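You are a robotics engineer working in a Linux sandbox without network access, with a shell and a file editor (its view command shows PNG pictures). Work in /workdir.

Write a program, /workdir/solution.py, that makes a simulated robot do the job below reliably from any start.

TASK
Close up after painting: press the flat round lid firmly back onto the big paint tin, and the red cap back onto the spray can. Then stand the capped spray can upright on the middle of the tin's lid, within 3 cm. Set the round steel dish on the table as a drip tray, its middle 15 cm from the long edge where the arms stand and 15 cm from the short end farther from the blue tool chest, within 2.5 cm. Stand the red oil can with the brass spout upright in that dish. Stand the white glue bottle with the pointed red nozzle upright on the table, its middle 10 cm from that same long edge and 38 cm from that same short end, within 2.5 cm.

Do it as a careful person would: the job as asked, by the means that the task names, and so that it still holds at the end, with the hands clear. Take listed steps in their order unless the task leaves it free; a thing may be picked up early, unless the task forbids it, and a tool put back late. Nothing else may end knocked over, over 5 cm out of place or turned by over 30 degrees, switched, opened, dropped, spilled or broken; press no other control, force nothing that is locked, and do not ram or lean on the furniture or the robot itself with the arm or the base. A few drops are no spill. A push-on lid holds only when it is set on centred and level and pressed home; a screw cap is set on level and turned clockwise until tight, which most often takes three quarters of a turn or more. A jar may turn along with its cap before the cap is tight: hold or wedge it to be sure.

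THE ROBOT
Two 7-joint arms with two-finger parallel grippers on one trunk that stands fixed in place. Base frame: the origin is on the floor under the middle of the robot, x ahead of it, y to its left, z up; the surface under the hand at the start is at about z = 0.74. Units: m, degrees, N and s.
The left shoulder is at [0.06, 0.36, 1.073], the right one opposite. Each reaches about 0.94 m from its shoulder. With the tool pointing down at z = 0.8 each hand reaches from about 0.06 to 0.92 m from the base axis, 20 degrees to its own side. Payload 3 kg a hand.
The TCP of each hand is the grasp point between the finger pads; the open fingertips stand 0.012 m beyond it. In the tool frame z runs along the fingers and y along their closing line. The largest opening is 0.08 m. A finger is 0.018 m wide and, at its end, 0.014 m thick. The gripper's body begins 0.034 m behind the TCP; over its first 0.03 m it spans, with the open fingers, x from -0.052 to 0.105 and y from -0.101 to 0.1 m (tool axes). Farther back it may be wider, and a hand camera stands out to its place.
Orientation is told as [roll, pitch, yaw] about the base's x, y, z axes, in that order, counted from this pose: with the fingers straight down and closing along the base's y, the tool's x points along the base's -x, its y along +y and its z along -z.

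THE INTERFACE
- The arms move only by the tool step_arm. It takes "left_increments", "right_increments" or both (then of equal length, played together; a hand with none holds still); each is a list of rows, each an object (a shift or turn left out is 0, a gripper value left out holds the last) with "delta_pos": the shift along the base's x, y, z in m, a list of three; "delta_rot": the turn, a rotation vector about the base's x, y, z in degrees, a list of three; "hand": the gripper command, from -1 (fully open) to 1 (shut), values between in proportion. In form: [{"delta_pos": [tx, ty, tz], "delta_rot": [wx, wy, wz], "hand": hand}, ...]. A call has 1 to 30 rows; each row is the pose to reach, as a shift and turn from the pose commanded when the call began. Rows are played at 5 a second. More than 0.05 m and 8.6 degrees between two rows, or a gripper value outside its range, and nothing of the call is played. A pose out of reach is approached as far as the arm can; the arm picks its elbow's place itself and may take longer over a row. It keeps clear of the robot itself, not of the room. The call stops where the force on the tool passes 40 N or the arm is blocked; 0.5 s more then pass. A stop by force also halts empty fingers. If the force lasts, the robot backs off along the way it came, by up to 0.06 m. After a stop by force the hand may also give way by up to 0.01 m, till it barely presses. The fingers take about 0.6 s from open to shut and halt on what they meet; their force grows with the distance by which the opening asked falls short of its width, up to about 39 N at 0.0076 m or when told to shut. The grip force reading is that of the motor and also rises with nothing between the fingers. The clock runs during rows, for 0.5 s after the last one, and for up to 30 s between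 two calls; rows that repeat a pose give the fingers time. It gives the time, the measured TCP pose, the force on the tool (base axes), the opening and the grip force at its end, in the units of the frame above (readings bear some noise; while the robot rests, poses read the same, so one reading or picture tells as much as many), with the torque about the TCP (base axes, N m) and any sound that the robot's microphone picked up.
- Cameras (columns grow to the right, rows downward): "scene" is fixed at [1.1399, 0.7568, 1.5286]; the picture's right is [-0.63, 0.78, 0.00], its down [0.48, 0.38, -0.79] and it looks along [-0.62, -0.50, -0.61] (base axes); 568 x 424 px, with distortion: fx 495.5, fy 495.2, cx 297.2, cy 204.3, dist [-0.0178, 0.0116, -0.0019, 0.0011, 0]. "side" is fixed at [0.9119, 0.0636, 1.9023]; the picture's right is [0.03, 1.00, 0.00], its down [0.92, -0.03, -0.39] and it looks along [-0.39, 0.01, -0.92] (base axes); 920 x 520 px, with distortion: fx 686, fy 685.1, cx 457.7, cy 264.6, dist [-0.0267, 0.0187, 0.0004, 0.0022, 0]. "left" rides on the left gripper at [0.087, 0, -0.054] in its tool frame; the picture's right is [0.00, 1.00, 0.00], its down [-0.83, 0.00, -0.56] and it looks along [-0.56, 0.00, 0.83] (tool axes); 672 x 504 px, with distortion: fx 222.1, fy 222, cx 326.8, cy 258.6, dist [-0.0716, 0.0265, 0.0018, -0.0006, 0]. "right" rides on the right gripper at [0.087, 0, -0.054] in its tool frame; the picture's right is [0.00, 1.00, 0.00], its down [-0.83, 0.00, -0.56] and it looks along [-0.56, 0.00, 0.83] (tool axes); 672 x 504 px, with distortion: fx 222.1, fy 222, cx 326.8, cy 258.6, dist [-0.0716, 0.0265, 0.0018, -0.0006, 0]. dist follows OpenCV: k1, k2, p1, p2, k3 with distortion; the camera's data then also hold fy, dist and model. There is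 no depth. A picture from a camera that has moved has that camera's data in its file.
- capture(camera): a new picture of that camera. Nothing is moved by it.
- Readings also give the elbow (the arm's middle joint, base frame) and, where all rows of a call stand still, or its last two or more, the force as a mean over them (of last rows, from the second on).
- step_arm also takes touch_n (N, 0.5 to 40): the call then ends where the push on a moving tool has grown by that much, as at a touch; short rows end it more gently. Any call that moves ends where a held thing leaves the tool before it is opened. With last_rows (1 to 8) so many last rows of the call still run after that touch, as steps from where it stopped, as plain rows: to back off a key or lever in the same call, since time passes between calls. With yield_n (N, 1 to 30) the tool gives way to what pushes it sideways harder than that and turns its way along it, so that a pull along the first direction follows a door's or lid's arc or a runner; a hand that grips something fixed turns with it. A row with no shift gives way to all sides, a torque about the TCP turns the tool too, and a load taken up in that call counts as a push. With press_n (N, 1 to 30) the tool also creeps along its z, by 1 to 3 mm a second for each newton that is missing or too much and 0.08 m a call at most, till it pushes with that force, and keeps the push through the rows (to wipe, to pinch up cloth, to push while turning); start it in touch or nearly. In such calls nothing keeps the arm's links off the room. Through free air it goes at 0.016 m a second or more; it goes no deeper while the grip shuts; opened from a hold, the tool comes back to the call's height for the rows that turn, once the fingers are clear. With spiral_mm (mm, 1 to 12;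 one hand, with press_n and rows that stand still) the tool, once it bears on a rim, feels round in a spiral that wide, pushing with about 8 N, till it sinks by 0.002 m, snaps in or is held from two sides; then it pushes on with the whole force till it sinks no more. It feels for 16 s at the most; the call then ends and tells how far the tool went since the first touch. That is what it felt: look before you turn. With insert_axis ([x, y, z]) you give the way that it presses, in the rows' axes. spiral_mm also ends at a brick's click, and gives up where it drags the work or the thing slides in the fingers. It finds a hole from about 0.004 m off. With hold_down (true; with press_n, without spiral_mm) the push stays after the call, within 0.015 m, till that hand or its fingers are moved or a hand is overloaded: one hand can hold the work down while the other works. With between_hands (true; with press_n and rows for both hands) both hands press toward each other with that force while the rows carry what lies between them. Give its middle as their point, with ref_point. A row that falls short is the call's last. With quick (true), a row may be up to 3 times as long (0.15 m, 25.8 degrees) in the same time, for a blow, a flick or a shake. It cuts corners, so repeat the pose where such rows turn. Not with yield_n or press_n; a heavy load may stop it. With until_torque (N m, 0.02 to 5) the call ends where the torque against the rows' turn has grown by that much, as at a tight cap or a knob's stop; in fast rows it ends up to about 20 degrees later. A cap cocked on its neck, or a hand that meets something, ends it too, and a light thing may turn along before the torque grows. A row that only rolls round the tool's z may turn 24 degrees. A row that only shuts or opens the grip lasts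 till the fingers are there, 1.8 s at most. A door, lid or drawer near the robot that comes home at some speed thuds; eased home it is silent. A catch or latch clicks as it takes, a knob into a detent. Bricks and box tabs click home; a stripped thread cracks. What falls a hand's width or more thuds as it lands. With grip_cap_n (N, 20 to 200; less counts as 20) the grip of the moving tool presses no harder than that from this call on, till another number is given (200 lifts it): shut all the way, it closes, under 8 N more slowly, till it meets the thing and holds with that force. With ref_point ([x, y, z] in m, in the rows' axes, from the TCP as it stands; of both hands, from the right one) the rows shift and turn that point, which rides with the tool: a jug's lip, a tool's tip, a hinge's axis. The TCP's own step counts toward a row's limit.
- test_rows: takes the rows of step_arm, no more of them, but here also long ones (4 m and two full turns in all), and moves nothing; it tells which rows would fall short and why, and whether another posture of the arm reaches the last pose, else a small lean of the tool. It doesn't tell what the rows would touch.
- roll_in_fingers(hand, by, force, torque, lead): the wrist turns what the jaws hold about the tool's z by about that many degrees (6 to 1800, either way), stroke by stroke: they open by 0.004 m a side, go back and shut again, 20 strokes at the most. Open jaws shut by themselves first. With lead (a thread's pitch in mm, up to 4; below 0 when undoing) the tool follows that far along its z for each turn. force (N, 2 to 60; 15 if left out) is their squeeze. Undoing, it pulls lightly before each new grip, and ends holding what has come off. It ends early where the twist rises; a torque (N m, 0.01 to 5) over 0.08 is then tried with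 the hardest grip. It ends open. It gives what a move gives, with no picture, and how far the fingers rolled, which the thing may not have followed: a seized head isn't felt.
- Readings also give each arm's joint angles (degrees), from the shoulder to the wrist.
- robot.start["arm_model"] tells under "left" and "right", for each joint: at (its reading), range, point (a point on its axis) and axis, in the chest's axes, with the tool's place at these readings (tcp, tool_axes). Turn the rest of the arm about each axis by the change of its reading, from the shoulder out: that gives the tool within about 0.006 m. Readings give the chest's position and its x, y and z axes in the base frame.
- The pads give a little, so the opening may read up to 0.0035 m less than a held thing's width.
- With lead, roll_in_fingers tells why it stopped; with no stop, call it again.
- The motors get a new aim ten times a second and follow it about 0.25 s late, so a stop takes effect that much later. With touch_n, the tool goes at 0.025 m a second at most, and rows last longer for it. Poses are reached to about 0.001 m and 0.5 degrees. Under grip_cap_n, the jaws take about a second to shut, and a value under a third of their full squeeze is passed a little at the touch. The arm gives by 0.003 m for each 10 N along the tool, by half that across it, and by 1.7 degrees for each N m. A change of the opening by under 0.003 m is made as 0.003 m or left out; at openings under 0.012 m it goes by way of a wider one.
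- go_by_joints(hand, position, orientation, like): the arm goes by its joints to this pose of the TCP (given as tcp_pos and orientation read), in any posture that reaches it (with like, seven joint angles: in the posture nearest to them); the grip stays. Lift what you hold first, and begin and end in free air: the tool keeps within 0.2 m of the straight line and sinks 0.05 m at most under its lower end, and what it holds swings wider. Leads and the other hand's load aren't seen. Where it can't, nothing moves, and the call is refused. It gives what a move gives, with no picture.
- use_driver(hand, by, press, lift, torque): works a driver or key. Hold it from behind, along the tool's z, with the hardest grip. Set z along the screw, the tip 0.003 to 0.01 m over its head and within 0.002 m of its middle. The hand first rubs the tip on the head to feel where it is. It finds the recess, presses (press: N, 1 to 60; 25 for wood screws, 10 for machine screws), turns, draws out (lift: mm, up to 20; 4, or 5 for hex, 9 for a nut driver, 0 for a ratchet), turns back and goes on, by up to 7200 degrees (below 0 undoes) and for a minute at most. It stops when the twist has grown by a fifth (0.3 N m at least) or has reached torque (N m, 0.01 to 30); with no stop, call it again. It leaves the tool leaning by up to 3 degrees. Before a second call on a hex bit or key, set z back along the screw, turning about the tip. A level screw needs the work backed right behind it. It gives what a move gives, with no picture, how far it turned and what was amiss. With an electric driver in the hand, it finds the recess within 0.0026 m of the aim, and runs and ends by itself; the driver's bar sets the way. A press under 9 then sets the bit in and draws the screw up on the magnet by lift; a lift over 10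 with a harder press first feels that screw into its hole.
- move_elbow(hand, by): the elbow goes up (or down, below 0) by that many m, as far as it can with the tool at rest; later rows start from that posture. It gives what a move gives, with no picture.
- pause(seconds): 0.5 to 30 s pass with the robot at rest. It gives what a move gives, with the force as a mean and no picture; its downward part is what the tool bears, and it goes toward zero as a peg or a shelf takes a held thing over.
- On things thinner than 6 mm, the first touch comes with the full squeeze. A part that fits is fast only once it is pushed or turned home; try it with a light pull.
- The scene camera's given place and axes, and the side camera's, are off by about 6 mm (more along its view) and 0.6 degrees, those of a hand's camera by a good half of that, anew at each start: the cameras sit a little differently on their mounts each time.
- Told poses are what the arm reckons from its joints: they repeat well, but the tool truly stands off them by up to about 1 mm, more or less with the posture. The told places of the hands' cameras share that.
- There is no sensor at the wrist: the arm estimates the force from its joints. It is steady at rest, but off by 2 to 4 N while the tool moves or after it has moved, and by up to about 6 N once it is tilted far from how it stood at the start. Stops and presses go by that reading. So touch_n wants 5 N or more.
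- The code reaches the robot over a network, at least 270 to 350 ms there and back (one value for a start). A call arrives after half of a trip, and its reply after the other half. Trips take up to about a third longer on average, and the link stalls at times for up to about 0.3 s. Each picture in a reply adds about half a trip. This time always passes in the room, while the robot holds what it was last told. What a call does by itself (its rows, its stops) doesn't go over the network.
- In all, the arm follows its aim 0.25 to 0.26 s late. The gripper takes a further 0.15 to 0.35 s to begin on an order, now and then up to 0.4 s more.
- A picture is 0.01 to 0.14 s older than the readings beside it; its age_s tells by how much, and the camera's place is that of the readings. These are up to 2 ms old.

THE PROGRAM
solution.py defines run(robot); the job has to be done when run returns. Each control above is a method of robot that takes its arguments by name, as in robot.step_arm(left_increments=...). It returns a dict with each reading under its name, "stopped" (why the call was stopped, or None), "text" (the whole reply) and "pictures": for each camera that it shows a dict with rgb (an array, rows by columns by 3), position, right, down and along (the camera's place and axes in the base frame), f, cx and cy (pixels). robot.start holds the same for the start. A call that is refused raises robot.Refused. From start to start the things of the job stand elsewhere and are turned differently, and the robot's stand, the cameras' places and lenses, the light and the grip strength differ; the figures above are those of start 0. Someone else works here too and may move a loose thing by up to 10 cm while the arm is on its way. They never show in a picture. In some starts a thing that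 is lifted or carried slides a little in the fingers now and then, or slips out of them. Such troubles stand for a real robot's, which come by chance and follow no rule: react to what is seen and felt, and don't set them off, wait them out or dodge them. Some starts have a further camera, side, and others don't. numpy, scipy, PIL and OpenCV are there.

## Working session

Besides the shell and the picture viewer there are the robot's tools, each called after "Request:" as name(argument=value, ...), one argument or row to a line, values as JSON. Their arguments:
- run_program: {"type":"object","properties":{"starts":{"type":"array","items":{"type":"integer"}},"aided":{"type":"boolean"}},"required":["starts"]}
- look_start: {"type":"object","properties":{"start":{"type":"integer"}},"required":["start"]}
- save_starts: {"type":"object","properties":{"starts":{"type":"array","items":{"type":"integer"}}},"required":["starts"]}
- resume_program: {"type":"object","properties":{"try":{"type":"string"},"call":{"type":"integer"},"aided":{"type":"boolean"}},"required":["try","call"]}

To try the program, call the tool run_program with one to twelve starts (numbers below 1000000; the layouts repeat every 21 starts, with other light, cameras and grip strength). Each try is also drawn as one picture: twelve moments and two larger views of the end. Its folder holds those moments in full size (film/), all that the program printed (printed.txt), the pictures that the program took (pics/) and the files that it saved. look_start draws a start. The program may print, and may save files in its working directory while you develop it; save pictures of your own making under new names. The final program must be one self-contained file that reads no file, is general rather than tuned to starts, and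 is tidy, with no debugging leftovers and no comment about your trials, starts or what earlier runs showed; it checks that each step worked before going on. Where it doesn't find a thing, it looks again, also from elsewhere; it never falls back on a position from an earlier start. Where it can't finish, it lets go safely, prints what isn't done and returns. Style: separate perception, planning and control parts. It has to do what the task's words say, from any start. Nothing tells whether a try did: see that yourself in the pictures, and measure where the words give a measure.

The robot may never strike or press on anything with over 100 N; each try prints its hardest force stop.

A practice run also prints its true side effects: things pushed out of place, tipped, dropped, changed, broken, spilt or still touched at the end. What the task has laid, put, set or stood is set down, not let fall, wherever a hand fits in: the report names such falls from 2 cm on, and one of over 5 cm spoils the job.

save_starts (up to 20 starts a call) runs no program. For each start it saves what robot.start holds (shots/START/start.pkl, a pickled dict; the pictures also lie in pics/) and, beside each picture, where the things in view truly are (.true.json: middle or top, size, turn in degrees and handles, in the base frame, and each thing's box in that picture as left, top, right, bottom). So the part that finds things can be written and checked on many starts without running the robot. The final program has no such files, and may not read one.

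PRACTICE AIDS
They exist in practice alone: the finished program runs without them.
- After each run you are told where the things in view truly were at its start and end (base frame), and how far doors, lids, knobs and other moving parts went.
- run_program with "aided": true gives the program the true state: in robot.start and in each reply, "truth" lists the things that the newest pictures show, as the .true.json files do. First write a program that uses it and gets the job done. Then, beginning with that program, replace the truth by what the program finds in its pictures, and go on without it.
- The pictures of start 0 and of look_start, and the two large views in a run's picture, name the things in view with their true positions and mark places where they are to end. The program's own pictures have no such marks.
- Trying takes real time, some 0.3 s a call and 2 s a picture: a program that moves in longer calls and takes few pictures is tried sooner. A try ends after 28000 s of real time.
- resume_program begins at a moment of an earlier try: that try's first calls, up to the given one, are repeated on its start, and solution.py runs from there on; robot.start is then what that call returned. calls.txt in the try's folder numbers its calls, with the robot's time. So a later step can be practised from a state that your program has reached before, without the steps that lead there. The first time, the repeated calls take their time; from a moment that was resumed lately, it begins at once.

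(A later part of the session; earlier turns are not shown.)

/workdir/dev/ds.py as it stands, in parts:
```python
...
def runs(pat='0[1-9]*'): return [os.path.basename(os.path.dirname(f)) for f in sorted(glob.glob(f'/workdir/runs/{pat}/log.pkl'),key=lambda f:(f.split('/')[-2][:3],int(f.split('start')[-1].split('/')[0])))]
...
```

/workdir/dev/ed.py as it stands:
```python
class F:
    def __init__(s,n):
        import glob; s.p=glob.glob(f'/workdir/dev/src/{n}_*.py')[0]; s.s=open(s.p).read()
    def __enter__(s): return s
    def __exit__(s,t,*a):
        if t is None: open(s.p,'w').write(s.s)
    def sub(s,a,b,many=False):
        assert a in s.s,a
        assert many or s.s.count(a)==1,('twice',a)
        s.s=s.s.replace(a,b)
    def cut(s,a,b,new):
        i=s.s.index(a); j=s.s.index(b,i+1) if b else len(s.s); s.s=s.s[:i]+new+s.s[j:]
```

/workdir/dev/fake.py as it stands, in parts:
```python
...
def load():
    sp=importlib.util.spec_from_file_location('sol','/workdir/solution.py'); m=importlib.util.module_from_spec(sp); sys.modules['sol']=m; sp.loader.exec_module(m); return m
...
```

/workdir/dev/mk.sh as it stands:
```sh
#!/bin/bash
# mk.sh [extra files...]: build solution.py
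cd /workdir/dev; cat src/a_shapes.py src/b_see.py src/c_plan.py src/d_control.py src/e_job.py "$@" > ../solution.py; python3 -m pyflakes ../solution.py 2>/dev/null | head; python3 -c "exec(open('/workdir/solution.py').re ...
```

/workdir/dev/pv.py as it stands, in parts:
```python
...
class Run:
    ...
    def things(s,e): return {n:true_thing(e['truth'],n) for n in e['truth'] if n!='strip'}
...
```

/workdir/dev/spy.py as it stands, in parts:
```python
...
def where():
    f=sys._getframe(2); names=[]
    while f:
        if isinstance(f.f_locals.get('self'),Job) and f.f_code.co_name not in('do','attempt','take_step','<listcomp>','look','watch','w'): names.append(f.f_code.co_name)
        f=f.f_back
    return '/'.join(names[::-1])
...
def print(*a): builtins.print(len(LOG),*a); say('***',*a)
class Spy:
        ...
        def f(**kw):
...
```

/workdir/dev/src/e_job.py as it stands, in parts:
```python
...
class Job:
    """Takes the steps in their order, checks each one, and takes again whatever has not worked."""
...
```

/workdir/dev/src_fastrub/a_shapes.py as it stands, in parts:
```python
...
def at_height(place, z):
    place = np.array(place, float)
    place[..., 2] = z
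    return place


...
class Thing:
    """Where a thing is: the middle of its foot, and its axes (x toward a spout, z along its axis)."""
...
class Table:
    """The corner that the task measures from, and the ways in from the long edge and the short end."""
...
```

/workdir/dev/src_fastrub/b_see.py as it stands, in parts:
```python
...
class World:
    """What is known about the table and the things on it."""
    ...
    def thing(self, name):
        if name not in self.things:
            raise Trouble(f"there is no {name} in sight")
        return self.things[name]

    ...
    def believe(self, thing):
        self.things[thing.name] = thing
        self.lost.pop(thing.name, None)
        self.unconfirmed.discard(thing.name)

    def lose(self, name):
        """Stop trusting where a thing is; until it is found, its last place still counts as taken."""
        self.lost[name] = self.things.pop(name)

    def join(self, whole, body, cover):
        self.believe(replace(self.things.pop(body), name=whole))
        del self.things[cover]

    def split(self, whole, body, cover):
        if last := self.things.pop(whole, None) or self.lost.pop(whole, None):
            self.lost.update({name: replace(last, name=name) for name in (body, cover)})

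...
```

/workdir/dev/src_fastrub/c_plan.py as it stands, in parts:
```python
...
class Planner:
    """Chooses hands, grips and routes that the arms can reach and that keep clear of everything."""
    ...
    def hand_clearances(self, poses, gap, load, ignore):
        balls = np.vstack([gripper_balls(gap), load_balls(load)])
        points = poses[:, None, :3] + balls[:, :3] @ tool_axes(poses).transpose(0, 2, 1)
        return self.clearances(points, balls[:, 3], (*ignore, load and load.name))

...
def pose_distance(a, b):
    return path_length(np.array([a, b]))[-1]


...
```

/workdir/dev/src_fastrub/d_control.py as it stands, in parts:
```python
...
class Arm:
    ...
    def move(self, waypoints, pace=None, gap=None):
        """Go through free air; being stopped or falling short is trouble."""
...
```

View /workdir/dev/v/a.png

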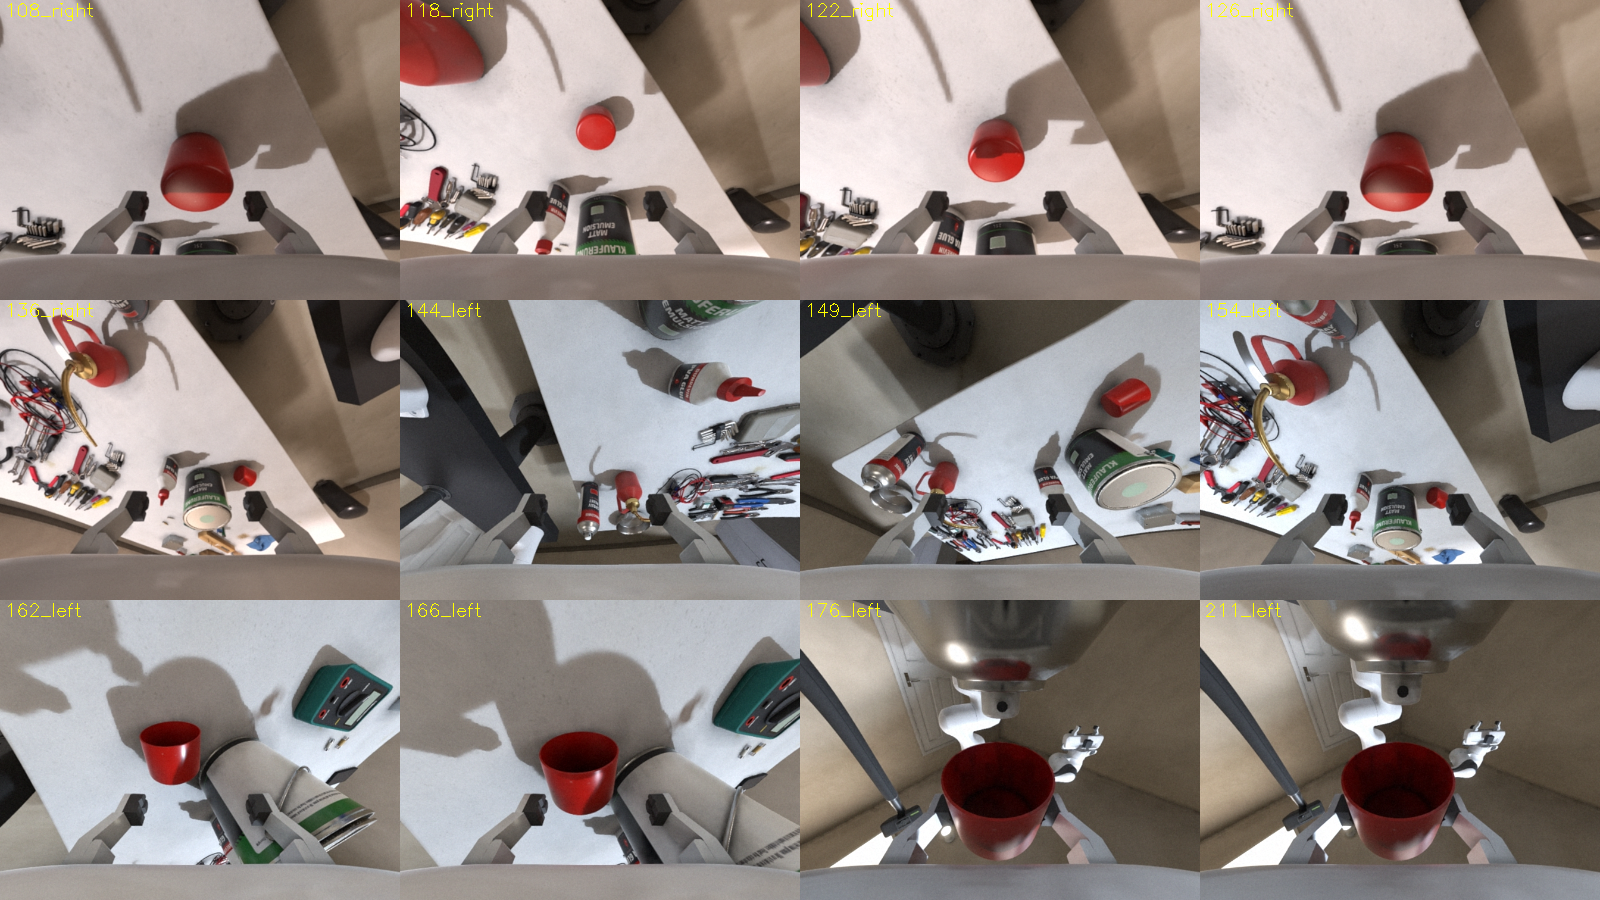

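```bash
cd /workdir/dev; grep -n "def gripper_balls" -A22 src/*.py | cut -d- -f3-; grep -n "^def axis_grips" -A32 src/c_plan.py | cut -d- -f2-; sed -n 270,350p src/c_plan.py; grep -n "^GRIP\|^HOLD\|^AXIS" -A4 src/c_plan.py
```

```text
src/c_plan.py:117:def gripper_balls(gap):
    finger = FINGER_BALLS + [0, gap / 2, 0, 0]
    return np.vstack([HAND_BALLS, finger, finger * [1, -1, 1, 1]])


def load_balls(load):
    """Small balls over the skin of the thing in the hand, if any (given in the tool frame)."""
    balls = [np.zeros((0, 4))]
    for a, b, radius in load.rods() if load else ():
        stations = np.linspace(a - SAG.get(load.name, 0) * load.axis, b, 2 + int(np.linalg.norm(b - a) / 0.025))
        if radius > 0.01:
            ring = heading(np.linspace(0, 360, int(radius / 0.004), endpoint=False)) @ load.axes.T
            stations, radius = (stations[:, None] + radius * ring).reshape(-1, 3), 0.0
        balls.append(np.c_[stations, np.full(len(stations), radius)])
    return np.vstack(balls)


def outside_distance(*excesses):
    """Signed distance to a shape, from how far points lie beyond each of its square-set faces."""
    beyond = np.sqrt(sum(np.maximum(excess, 0) ** 2 for excess in excesses))
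    return beyond + np.minimum(functools.reduce(np.maximum, excesses), 0)


190:def axis_grips(thing):
    grips = []
    width, holds = HOLDS[thing.name]
    for slant, height, short, cost in holds:
        if thing.tilt < 5:
            turns = [(0, -slant, yaw) for yaw in YAWS]
        else:
            turns = [(0, (thing.tilt - slant) * (-1) ** half_turns, bearing(thing.axis) + 180 * half_turns)
                     for half_turns in range(-2, 3)]
        poses = [np.r_[thing.point(0, height), turn] for turn in turns]
        for pose, roll in itertools.product(poses, (0,) if thing.tilt < 5 else (0, 20, -20)):
            pose = swung(pose, pose[:3], roll * thing.axis)
            grips.append(Grip(shifted(pose, -short * tool_axes(pose)[:, 2]), min(width + 0.04, FULL_GAP), width,
                              cost + abs(roll) / 10))
    return grips


def grips_on(thing):
    """The ways to hold a thing: the dish by its wall, the oil can by its spout, the rest across the axis."""
    if thing.name != "oil":
        return wall_grips(thing) if thing.name == "dish" else axis_grips(thing)
    grips = spout_grips(thing)
    balls, poses = gripper_balls(grips[0].opening), np.array([grip.pose for grip in grips])
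    points = poses[:, None, :3] + balls[:, :3] @ tool_axes(poses).transpose(0, 2, 1)
    way_down = points + np.multiply.outer(np.arange(0, 0.06, 0.008), UP)[:, None, None]
    clearances = np.min([rod_distance(way_down, *rod) - balls[:, 3] for rod in thing.rods()], axis=(0, 1, 3))
    return list(itertools.compress(grips, clearances > 0.002))


def placing(pose, load, foot):
    """The pose, turned as little as may be from this one, in which the load stands upright at foot."""
    pose = swung(pose, pose[:3], load.carried_to(pose).righting)
    return shifted(pose, foot - load.carried_to(pose).foot)
    def twist(self, hand, poses):
        """A small cost for turning the hand away from where the arm points."""
        return np.abs(poses[:, 5] - bearing(poses[:, :3] - self.arms[hand].shoulder)) / 200

    def best_pose(self, hand, poses, gap, costs=0.0, ignore=(), rises=(0.0, 0.04, 0.09)):
        poses = np.array(poses)
        cost = costs + self.strain(hand, poses, gap, ignore=ignore, rises=rises) + self.twist(hand, poses)
        if not np.isfinite(cost.min()):
            raise NoWay(f"the {hand} hand has no clear pose near {np.round(poses[0, :3], 2)}")
        return poses[np.argmin(cost)]

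    def best_place(self, hand, pose, load, opening, goal, ignore=()):
        """The cost and the best pose with which to stand the load, now held at pose, at the goal."""
        turns = np.arange(-180.0, 181.0, 15.0)
        places = placing(pose, load, goal.foot) + np.outer(turns, [0, 0, 0, 0, 0, 1])
        places[:, :3] = goal.foot - tool_axes(places) @ load.foot
        cost = (self.strain(hand, places, opening, load, (*ignore, "table", goal.support))
                + self.twist(hand, places) + np.abs(turns) / 200)
        if goal.shun is not None:
            cost += np.maximum(0, tool_axes(places) @ load.axes[:, 0] @ unit(goal.shun - goal.foot) - 0.3) * 2
        return cost.min(), places[np.argmin(cost)]

    def in_the_way(self, thing, goal):
        """A thing without which this one could be stood at the goal, and that can itself be moved; or None."""
        for other in self.world.others(thing.name):
            movable = other.name in (*HOLDS, "oil") or (other.name == "dish" and goal.support != "dish")
            if movable and self.transfer(thing, goal, (other.name,)):
                return other
        return None

    def transfer(self, thing, goal, ignore=()):
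        """The best hand, grip and end pose that stand the thing at the goal, or None."""
        grips = grips_on(thing)
        picks = np.array([grip.pose for grip in grips])
        close_by = (*ignore, thing.name, "table" if thing.tilt < 45 else "clutter")
        grip_costs = [grip.cost + sum(pose_distance(grip.pose, failed.pose) < 0.1 for failed in self.failed_grips)
                      for grip in grips]
        best, best_cost = None, np.inf
        for hand in HANDS:
            costs = (self.strain(hand, picks, grips[0].opening, ignore=close_by) + self.twist(hand, picks)
                     + grip_costs + level_distance(goal.foot, self.arms[hand].shoulder))
            for index in np.argsort(costs)[:60]:
                if costs[index] >= best_cost:
                    break
                grip = grips[index]
                cost, place = self.best_place(hand, grip.pose, thing.relative_to(grip.pose), grip.opening, goal, ignore)
                if costs[index] + cost < best_cost:
                    best, best_cost = Transfer(hand, grip, place), costs[index] + cost
        return best

    def route(self, hand, start, goal, gap, load=None, ignore=()):
        """Waypoints from start to goal: up, across (round things or over them) and straight down."""
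        end_room, end_clearance = self.survey(hand, np.array([start, goal]), gap, load, ignore)

        def roomy(poses, clearance, margin):
            allowed = [clear - 0.003 + 0.3 * level_distance(poses, end)[:, None]
                       for end, clear in zip((start, goal), end_clearance)]
            return (clearance >= np.minimum(margin, np.minimum(*allowed))).all(1)

        def passable(poses, margin):
            room, clearance = self.survey(hand, poses, gap, load, ignore)
            return roomy(poses, clearance, margin) & (room > min(0, end_room[0] - 1e-3))

        span = goal - start
        across = np.r_[unit(np.cross(UP, span[:3] + [1e-6, 0, 0])), 0, 0, 0]
        vias = [[]] + [[start + np.r_[share * span[:3], turn * span[3:]] + aside * across]
                       for share in (0.25, 0.5, 0.75) for turn in (0, share, 1)
                       for aside in (0, 0.06, -0.06, 0.12, -0.12, 0.2, -0.2)]
        rises = np.outer(np.arange(0, 0.45, 0.01), [0, 0, 1, 0, 0, 0])
        for margin in (0.025, 0.012):
            ceilings = [end[2] + rises[np.logical_and.accumulate(passable(end + rises, margin)), 2].max(initial=0)
                        for end in (start, goal)]
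            options = []
            for z, via in itertools.product(min(start[2], goal[2]) + rises[::2, 2], vias):
                first, last = (at_height(end, np.clip(z, end[2], top)) for end, top in zip((start, goal), ceilings))
                path = np.array([start, first, *(at_height(pose, max(pose[2], z)) for pose in via), last, goal])
                length = np.linalg.norm(np.diff(path[:, :3], axis=0), axis=1).sum()
                if via or z < max(ceilings) + 0.02:
                    options.append((length + 0.1 * len(via) + (z if load else 0), path))
            options.sort(key=lambda option: option[0])
            for batch in (options[:4], options[4:40], options[40:]):
18:HOLDS = {
19-    "cap": (0.065, CAP_HOLDS + [(70, 0.032, 0.006, 7), (90, 0.03, 0.004, 7)]),
20-    "capped can": (0.065, [(slant, CAN_SHOULDER + height, short, cost) for slant, height, short, cost in CAP_HOLDS]
21-                   + SIDE_HOLDS),
22-    "can": (0.065, [(50, 0.141, 0, 0), (60, 0.141, 0, 0.3), *SIDE_HOLDS]),
```

```bash
cd /workdir/dev; sed -n 5,17p src/c_plan.py; sed -n 23,34p src/c_plan.py; sed -n 350,362p src/c_plan.py; grep -n "def spare_place" -A16 src/c_plan.py | cut -d- -f2-; grep -n "^RODS\|^SEATS" -A6 src/a_shapes.py | cut -c1-150 | head -24
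```

```text
STAND_LOW, STAND_HIGH = np.array([-0.3, -0.51, 0.0]), np.array([0.15, 0.51, 0.745])
CLUTTER_HEIGHT = 0.045
CARRY_CLEARANCE = 0.028
MIN_ELBOW_BEND = 40.0
PINCH_DEPTH = 0.008
LID_OVERHANG = 0.047
SWEEP = 0.0058  # metres of path that a degree of turn counts for
YAWS = np.arange(-270.0, 271.0, 15.0)

# Holds across a thing's axis: the width, and for each hold the fingers' slant from the axis, the
# height on the axis, how far short of the axis the TCP stays so that the palm is clear, and a cost.
CAP_HOLDS = [(0, 0.027, 0, 0), (12, 0.03, 0, 0.8), (24, 0.033, 0, 1.6), (36, 0.037, 0, 2.4), (50, 0.036, 0.004, 4)]
SIDE_HOLDS = [(90, 0.13, 0.006, 5), (90, 0.1, 0.006, 5.5), (105, 0.1, 0.012, 7)]
    "glue": (0.029, [(slant, 0.1405, 0, ((slant - 25) / 42) ** 2) for slant in (38, 48, 60, 75, 90, 105)]),
}
# Room to leave under a carried thing that can slide far in the fingers without leaving them.
SAG = {"cap": 0.02, "capped can": 0.01}

# The gripper's body, cameras and wrist as balls in the tool frame: x, y, z, radius.
HAND_BALLS = np.array(
    [(0, y, -0.068, 0.032) for y in np.linspace(-0.072, 0.072, 7)]
    + [(x, y, -0.045, 0.011) for x in (-0.01, 0.01) for y in np.linspace(-0.091, 0.091, 11)]
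    + [(0, y, -0.088, 0.016) for y in (-0.088, 0.088)]
    + [(-0.035, 0, -0.062, 0.026), (0.095, 0, -0.066, 0.028), (0.06, 0, -0.09, 0.018)]
    + [(0, 0, z, 0.048) for z in (-0.125, -0.165, -0.205, -0.24)])
            for batch in (options[:4], options[4:40], options[40:]):
                paths = [path for _, path in batch]
                probes = np.array([spread(path[1:-1], np.array([4, 2, 6, 3, 5, 1, 7]) / 8) for path in paths])
                hopeful = np.arange(len(paths))
                for probe in range(7):
                    if len(hopeful):
                        poses = probes[hopeful, probe]
                        hopeful = hopeful[roomy(poses, self.hand_clearances(poses, gap, load, ignore), margin)]
                for path in (paths[index] for index in hopeful[::1 + len(hopeful) // 80]):
                    if passable(filled_in(path), margin).all():
                        low = self.lowered(path, gap, load, ignore) if load and abs(span[2]) < 0.1 else path
                        return (low if low is path or passable(filled_in(low), margin).all() else path)[1:]
        raise NoWay(f"the {hand} hand has no clear route to {np.round(goal[:3], 2)}")
455:    def spare_place(self, thing, keep_free):
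        """The nearest roomy place on the table for a thing that has to wait."""
        places = self.world.table_places(thing.foot, 0.5, 0.02)
        room = np.min([self.floor_room(places, (thing.name,)), np.minimum(*self.world.table.measure(places)) + 0.05,
                       *(level_distance(places, place) - DISH_RADIUS for place in keep_free)], axis=0)
        crowding = np.maximum(0, radius_of(thing.name) + 0.08 - room)
        return Goal(places[np.argmin(level_distance(places, thing.foot) + 10 * crowding)])


def path_length(path):
    """The running length of a path of poses; a turn counts as the sweep of a point far out on the hand."""
    steps = np.diff(path, axis=0)
    sizes = np.maximum(np.linalg.norm(steps[:, :3], axis=1), np.linalg.norm(steps[:, 3:], axis=1) * SWEEP)
    return np.r_[0, np.cumsum(sizes + 1e-9)]


def pose_distance(a, b):
55:SEATS = {
56-    "lid": ("tin", TIN_HEIGHT - 0.001, 0.07),
57-    "cap": ("can", CAN_SHOULDER, 0.01),
58-    "capped can": ("closed tin", TIN_HEIGHT + LID_HEIGHT, 0.07),
59-    "oil": ("dish", DISH_FLOOR, 0.03),
60-}
61-
```

```bash
cd /workdir/dev; python3 - <<'E'
from ed import F
with F('c') as f:
    f.sub('''    def twist(self, hand, poses):''','''    def bumping(self, poses, gap, ignore):
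        """An infinite cost for each pose in which the hand itself would touch something."""
        return np.where(self.hand_clearances(poses, gap, None, (*ignore, "clutter")).min(1) > 0.003, 0, np.inf)

    def twist(self, hand, poses):''')
    f.sub('''                + self.twist(hand, places) + np.abs(turns) / 200)''','''                + self.bumping(places, opening, (*ignore, load.name)) + self.twist(hand, places) + np.abs(turns) / 200)''')
    f.sub('''        grip_costs = [grip.cost + sum(pose_distance(grip.pose, failed.pose) < 0.1 for failed in self.failed_grips)
                      for grip in grips]
''','''        grip_costs = self.bumping(picks, grips[0].opening, (*ignore, thing.name))
        grip_costs += [grip.cost + sum(pose_distance(grip.pose, failed.pose) < 0.1 for failed in self.failed_grips)
                       for grip in grips]
''')
E
cat > resumed.py <<'E'

_survey=Job.survey
def survey(self):
    for a in self.arms.values():
        if a.aim[2]<1.05: a.move(at_height(a.aim,1.06))
    _survey(self); self.world.join('closed tin','tin','lid')
    if 'cap' in self.world.lost: self.world.lost['cap']=Thing('cap',np.array([0.5,0.3,0.74]))
Job.survey=survey
STEPS={k:STEPS[k] for k in ('cap',)}
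E
cat > t2.py <<'E'
from replay import *
import collections
C=collections.defaultdict(list)
for r in ds.runs('04[17]*')+ds.runs('03[169]*'):
    D=pickle.load(open(f'../runs/{r}/log.pkl','rb')); L=D['log']
    W=World(); W.table=Table(*D['table']); W.clutter=D['clutter'].astype(np.float32); P=Planner(D['start'],W)
    for e in L:
        if 'touch_n' in e['kw'] and e['tag'].split('/')[-1] in('bring','grasp'):
            h='left' if 'left_increments' in e['kw'] else 'right'; W.things={a:Thing(a,*b) for a,b in e['belief'].items()}
            pose=L[e['n']]['aim'][h]; ld=e['load'] or L[e['n']+1]['load']
            if not ld: continue
            n=ld[h][0]; op={'dish':0.035,'oil':0.035,'glue':0.069}.get(n,0.08)
            C[n,e['tag'].split('/')[-1]].append(P.hand_clearances(pose[None],op,None,(n,'clutter')).min())
for k,v in C.items(): print(k,len(v),np.round(np.sort(v)[:4]*1000),round(np.median(v)*1000))
E
python3 t2.py; ./mk.sh spy.py resumed.py; sed -n 130,140p ../runs/049_start126/calls.txt | tr '\n' ';'
```

```text
('cap', 'grasp') 56 [ 2.  6. 15. 15.] 15
('cap', 'bring') 65 [8. 8. 9. 9.] 14
('capped can', 'grasp') 46 [16. 34. 36. 36.] 66
('capped can', 'bring') 42 [ 19. 157. 159. 160.] 163
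('dish', 'grasp') 48 [12. 12. 12. 12.] 12
('dish', 'bring') 48 [11. 11. 11. 11.] 12
('oil', 'grasp') 53 [27. 39. 39. 50.] 111
('oil', 'bring') 49 [ 73.  74. 118. 118.] 119
('glue', 'grasp') 64 [5. 5. 7. 8.] 46
('glue', 'bring') 47 [ 4. 25. 28. 36.] 105
('can', 'grasp') 1 [45.] 45
('can', 'bring') 1 [73.] 73
2066 ../solution.py
130 292.5 s step_arm;131 296.3 s go_by_joints;132 299.1 s step_arm;133 299.4 s capture;134 304.3 s step_arm;135 304.6 s capture;136 305.1 s capture;137 338.5 s step_arm;138 340.5 s go_by_joints;139 343.8 s step_arm;140 344.1 s capture;
```

Request:
resume_program(
  try="049_start126",
  call=135,
  aided=true,
)

```text
start 126: the program ran to its end; ended at 449 s after 51 calls; force stops 0; side effects: none; picture: runs/050_start126/film.png
truly, at the start (base frame, m): paint tin middle [0.678, 0.395, 0.818], turned -28.0 degrees; spray can middle [0.437, -0.067, 0.829], turned 138.0 degrees; lid middle [0.49, 0.34, 0.742], turned -90.0 degrees; steel parts dish middle [0.587, -0.3, 0.761], turned -78.0 degrees; table front strip top [0.51, 0.17, 0.74], turned -90.0 degrees; oil can middle [0.584, -0.021, 0.833], turned -123.0 degrees; parts dish top [0.587, -0.3, 0.754], turned -78.0 degrees; glue bottle middle [0.699, 0.244, 0.827], turned -103.0 degrees; lid middle [0.5, 0.18, 0.766], turned -90.0 degrees; red test probe middle [0.741, -0.138, 0.773], turned 155.0 degrees; wall switch toggle middle [0.723, -0.114, 0.756], turned to -26.0 degrees (shut -26.0, open 26.0); wall switch middle [0.737, -0.121, 0.756], turned -98.0 degrees; red test lead middle [0.77, -0.137, 0.765]; black test lead middle [0.764, -0.133, 0.747]; red lead plug middle [0.756, -0.172, 0.744], turned 146.0 degrees
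truly, at the end (base frame, m): paint tin middle [0.678, 0.395, 0.818], turned -28.0 degrees; spray can middle [0.437, -0.067, 0.829], turned 138.0 degrees; lid middle [0.678, 0.395, 0.899], turned -117.0 degrees; steel parts dish middle [0.587, -0.3, 0.761], turned -78.0 degrees; table front strip top [0.51, 0.17, 0.74], turned -90.0 degrees; oil can middle [0.584, -0.021, 0.833], turned -123.0 degrees; parts dish top [0.587, -0.3, 0.754], turned -78.0 degrees; glue bottle middle [0.699, 0.244, 0.827], turned -103.0 degrees
truly, parts that move: wall switch toggle turns from -26 (shut) to 26 (open) degrees: -26 at the start, -26 to -26 on the way, -26 at the end; multimeter dial turns from -60 (shut) to 60 (open) degrees: -60 at the start, -60 to -60 on the way, -60 at the end
51 Traceback (most recent call last):
  File "solution.py", line 2045, in do
    try: _do(self)
         ~~~^^^^^^
  File "solution.py", line 1534, in do
    self.survey()
    ~~~~~~~~~~~^^
  File "solution.py", line 2063, in survey
    _survey(self); self.world.join('closed tin','tin','lid')
                   ~~~~~~~~~~~~~~~^^^^^^^^^^^^^^^^^^^^^^^^^^
  File "solution.py", line 652, in join
    del self.things[cover]
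        ~~~~~~~~~~~^^^^^^^
KeyError: 'lid'

51 Trouble: 'lid'
51 Not done: press the cap onto the spray can.
```

```bash
cd /workdir/dev; cat > resumed.py <<'E'

_survey=Job.survey; _disc=World.discover
World.discover=lambda self,*a: _disc(self,*a) or True
def survey(self):
    for a in self.arms.values():
        if a.aim[2]<1.05: a.move(at_height(a.aim,1.06))
    _survey(self); w=self.world
    for n in('lid','tin'): w.things.pop(n,None); w.lost.pop(n,None)
    w.believe(Thing('closed tin',at_height(np.array(TRUE['tin']['centre']),0.74)))
    if 'cap' in w.things: w.lose('cap')
    else: w.lost['cap']=Thing('cap',np.array([0.5,0.3,0.74]))
Job.survey=survey
STEPS={k:STEPS[k] for k in ('cap',)}
E
./mk.sh spy.py resumed.py
```

```text
2070 ../solution.py
```

Request:
resume_program(
  try="049_start126",
  call=135,
  aided=true,
)

```text
start 126: the program ran to its end; ended at 442 s after 56 calls; force stops 0; side effects: none; picture: runs/051_start126/film.png
truly, at the start (base frame, m): paint tin middle [0.678, 0.395, 0.818], turned -28.0 degrees; spray can middle [0.437, -0.067, 0.829], turned 138.0 degrees; lid middle [0.49, 0.34, 0.742], turned -90.0 degrees; steel parts dish middle [0.587, -0.3, 0.761], turned -78.0 degrees; table front strip top [0.51, 0.17, 0.74], turned -90.0 degrees; oil can middle [0.584, -0.021, 0.833], turned -123.0 degrees; parts dish top [0.587, -0.3, 0.754], turned -78.0 degrees; glue bottle middle [0.699, 0.244, 0.827], turned -103.0 degrees; lid middle [0.5, 0.18, 0.766], turned -90.0 degrees; red test probe middle [0.741, -0.138, 0.773], turned 155.0 degrees; wall switch toggle middle [0.723, -0.114, 0.756], turned to -26.0 degrees (shut -26.0, open 26.0); wall switch middle [0.737, -0.121, 0.756], turned -98.0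 degrees; red test lead middle [0.77, -0.137, 0.765]; black test lead middle [0.764, -0.133, 0.747]; red lead plug middle [0.756, -0.172, 0.744], turned 146.0 degrees
truly, at the end (base frame, m): paint tin middle [0.678, 0.395, 0.818], turned -28.0 degrees; spray can middle [0.437, -0.063, 0.829], turned 135.0 degrees; lid middle [0.678, 0.395, 0.899], turned -117.0 degrees; steel parts dish middle [0.587, -0.3, 0.761], turned -78.0 degrees; table front strip top [0.51, 0.17, 0.74], turned -90.0 degrees; oil can middle [0.597, -0.021, 0.833], turned -130.0 degrees; parts dish top [0.587, -0.3, 0.754], turned -78.0 degrees; glue bottle middle [0.699, 0.244, 0.827], turned -103.0 degrees
truly, parts that move: wall switch toggle turns from -26 (shut) to 26 (open) degrees: -26 at the start, -26 to -26 on the way, -26 at the end; multimeter dial turns from -60 (shut) to 60 (open) degrees: -60 at the start, -60 to -60 on the way, -60 at the end
37 Trouble: the cap did not come to rest at the height of its place
43 Trouble: the cap did not come to rest at the height of its place
```

```bash
cd /workdir/dev; grep -v "go_by_joints\|SIGHT" ../runs/051_start126/say.txt | cut -c1-200 | head -30
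```

```text
[19 332.0] find_lost_things dish True [0.86, 1.4, 1.38, 0.86] [ 0.586  -0.3017  0.74  ] tilt 0
[21 332.0] find_lost_things cap True [0.0, 1.33, 1.34, 0.81, 1.67, 1.66, 1.44, 0.23, 0.1, 0.24, 0.27, 0.16, 0.17, 0.28, 0.26, 0.2] [0.5325 0.4765 0.7703] tilt 90
[24 369.7] cap_can/bring/pick cap True [1.66, 1.17, 0.81, 0.46] [0.534  0.4794 0.7717] tilt 90 d [1.5 2.9 1.4]
[27 372.9] cap_can/bring/pick cap True [1.61, 0.87, 0.59, 0.32] [0.5337 0.4795 0.772 ] tilt 90 d [-0.3  0.   0.3]
[34 397.4] cap_can/bring cap True [1.43, 1.43, 0.84] [ 0.4386 -0.0672  0.958 ] tilt 2 d [1.3 0.7 0.1]
[34 397.4] cap_can/bring can False [0.55, 0.18, 0.55, 0.38] [ 0.4363 -0.0679  0.74  ] tilt 0 d [0. 0. 0.]
[37 406.8] *** Trouble: the cap did not come to rest at the height of its place
[40 408.0] cap_can/bring cap True [1.48, 1.48, 0.93] [ 0.4348 -0.0682  0.9572] tilt 2 d [-0.   0.2 -0.3]
[40 408.0] cap_can/bring can False [0.5, 0.5, 0.39, 0.13] [ 0.4363 -0.0679  0.74  ] tilt 0 d [0. 0. 0.]
[43 416.9] *** Trouble: the cap did not come to rest at the height of its place
[46 418.1] cap_can/bring cap True [1.47, 1.31, 0.97] [ 0.436  -0.0683  0.9582] tilt 1 d [-0.3 -0.2 -0. ]
[46 418.1] cap_can/bring can False [0.49, 0.49, 0.2, 0.22] [ 0.4363 -0.0679  0.74  ] tilt 0 d [0. 0. 0.]
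[46 418.1] cap_can/bring oil True [0.74, 1.27, 0.49, 1.12] [ 0.573  -0.0434  0.74  ] tilt 0 d [4.8 1.9 0. ]
[48 421.2]     step_arm cap_can/bring ['heard: snap']
[56 440.3] inspect closed tin True [2.09, 2.09, 2.09, 2.09] [0.6788 0.3944 0.74  ] tilt 0 d [ 0.8 -0.6 -0. ]
[56 440.3] inspect dish True [1.24, 1.24, 1.24, 0.91] [ 0.5858 -0.302   0.74  ] tilt 0 d [-0.2 -0.3  0. ]
[56 440.3] inspect glue True [1.25, 1.23, 0.51, 0.24] [0.6991 0.2442 0.74  ] tilt 0 d [0.  0.5 0. ]
[56 440.3] inspect capped can True [1.81, 1.81, 0.82, 1.81] [ 0.4381 -0.0636  0.74  ] tilt 0 d [ 1.7  4.3 -0. ]
[56 440.3] inspect oil True [1.46, 1.46, 1.27, 1.27] [ 0.5779 -0.0441  0.74  ] tilt 0 d [ 5.  -0.6  0. ]
[56 440.3] end
```

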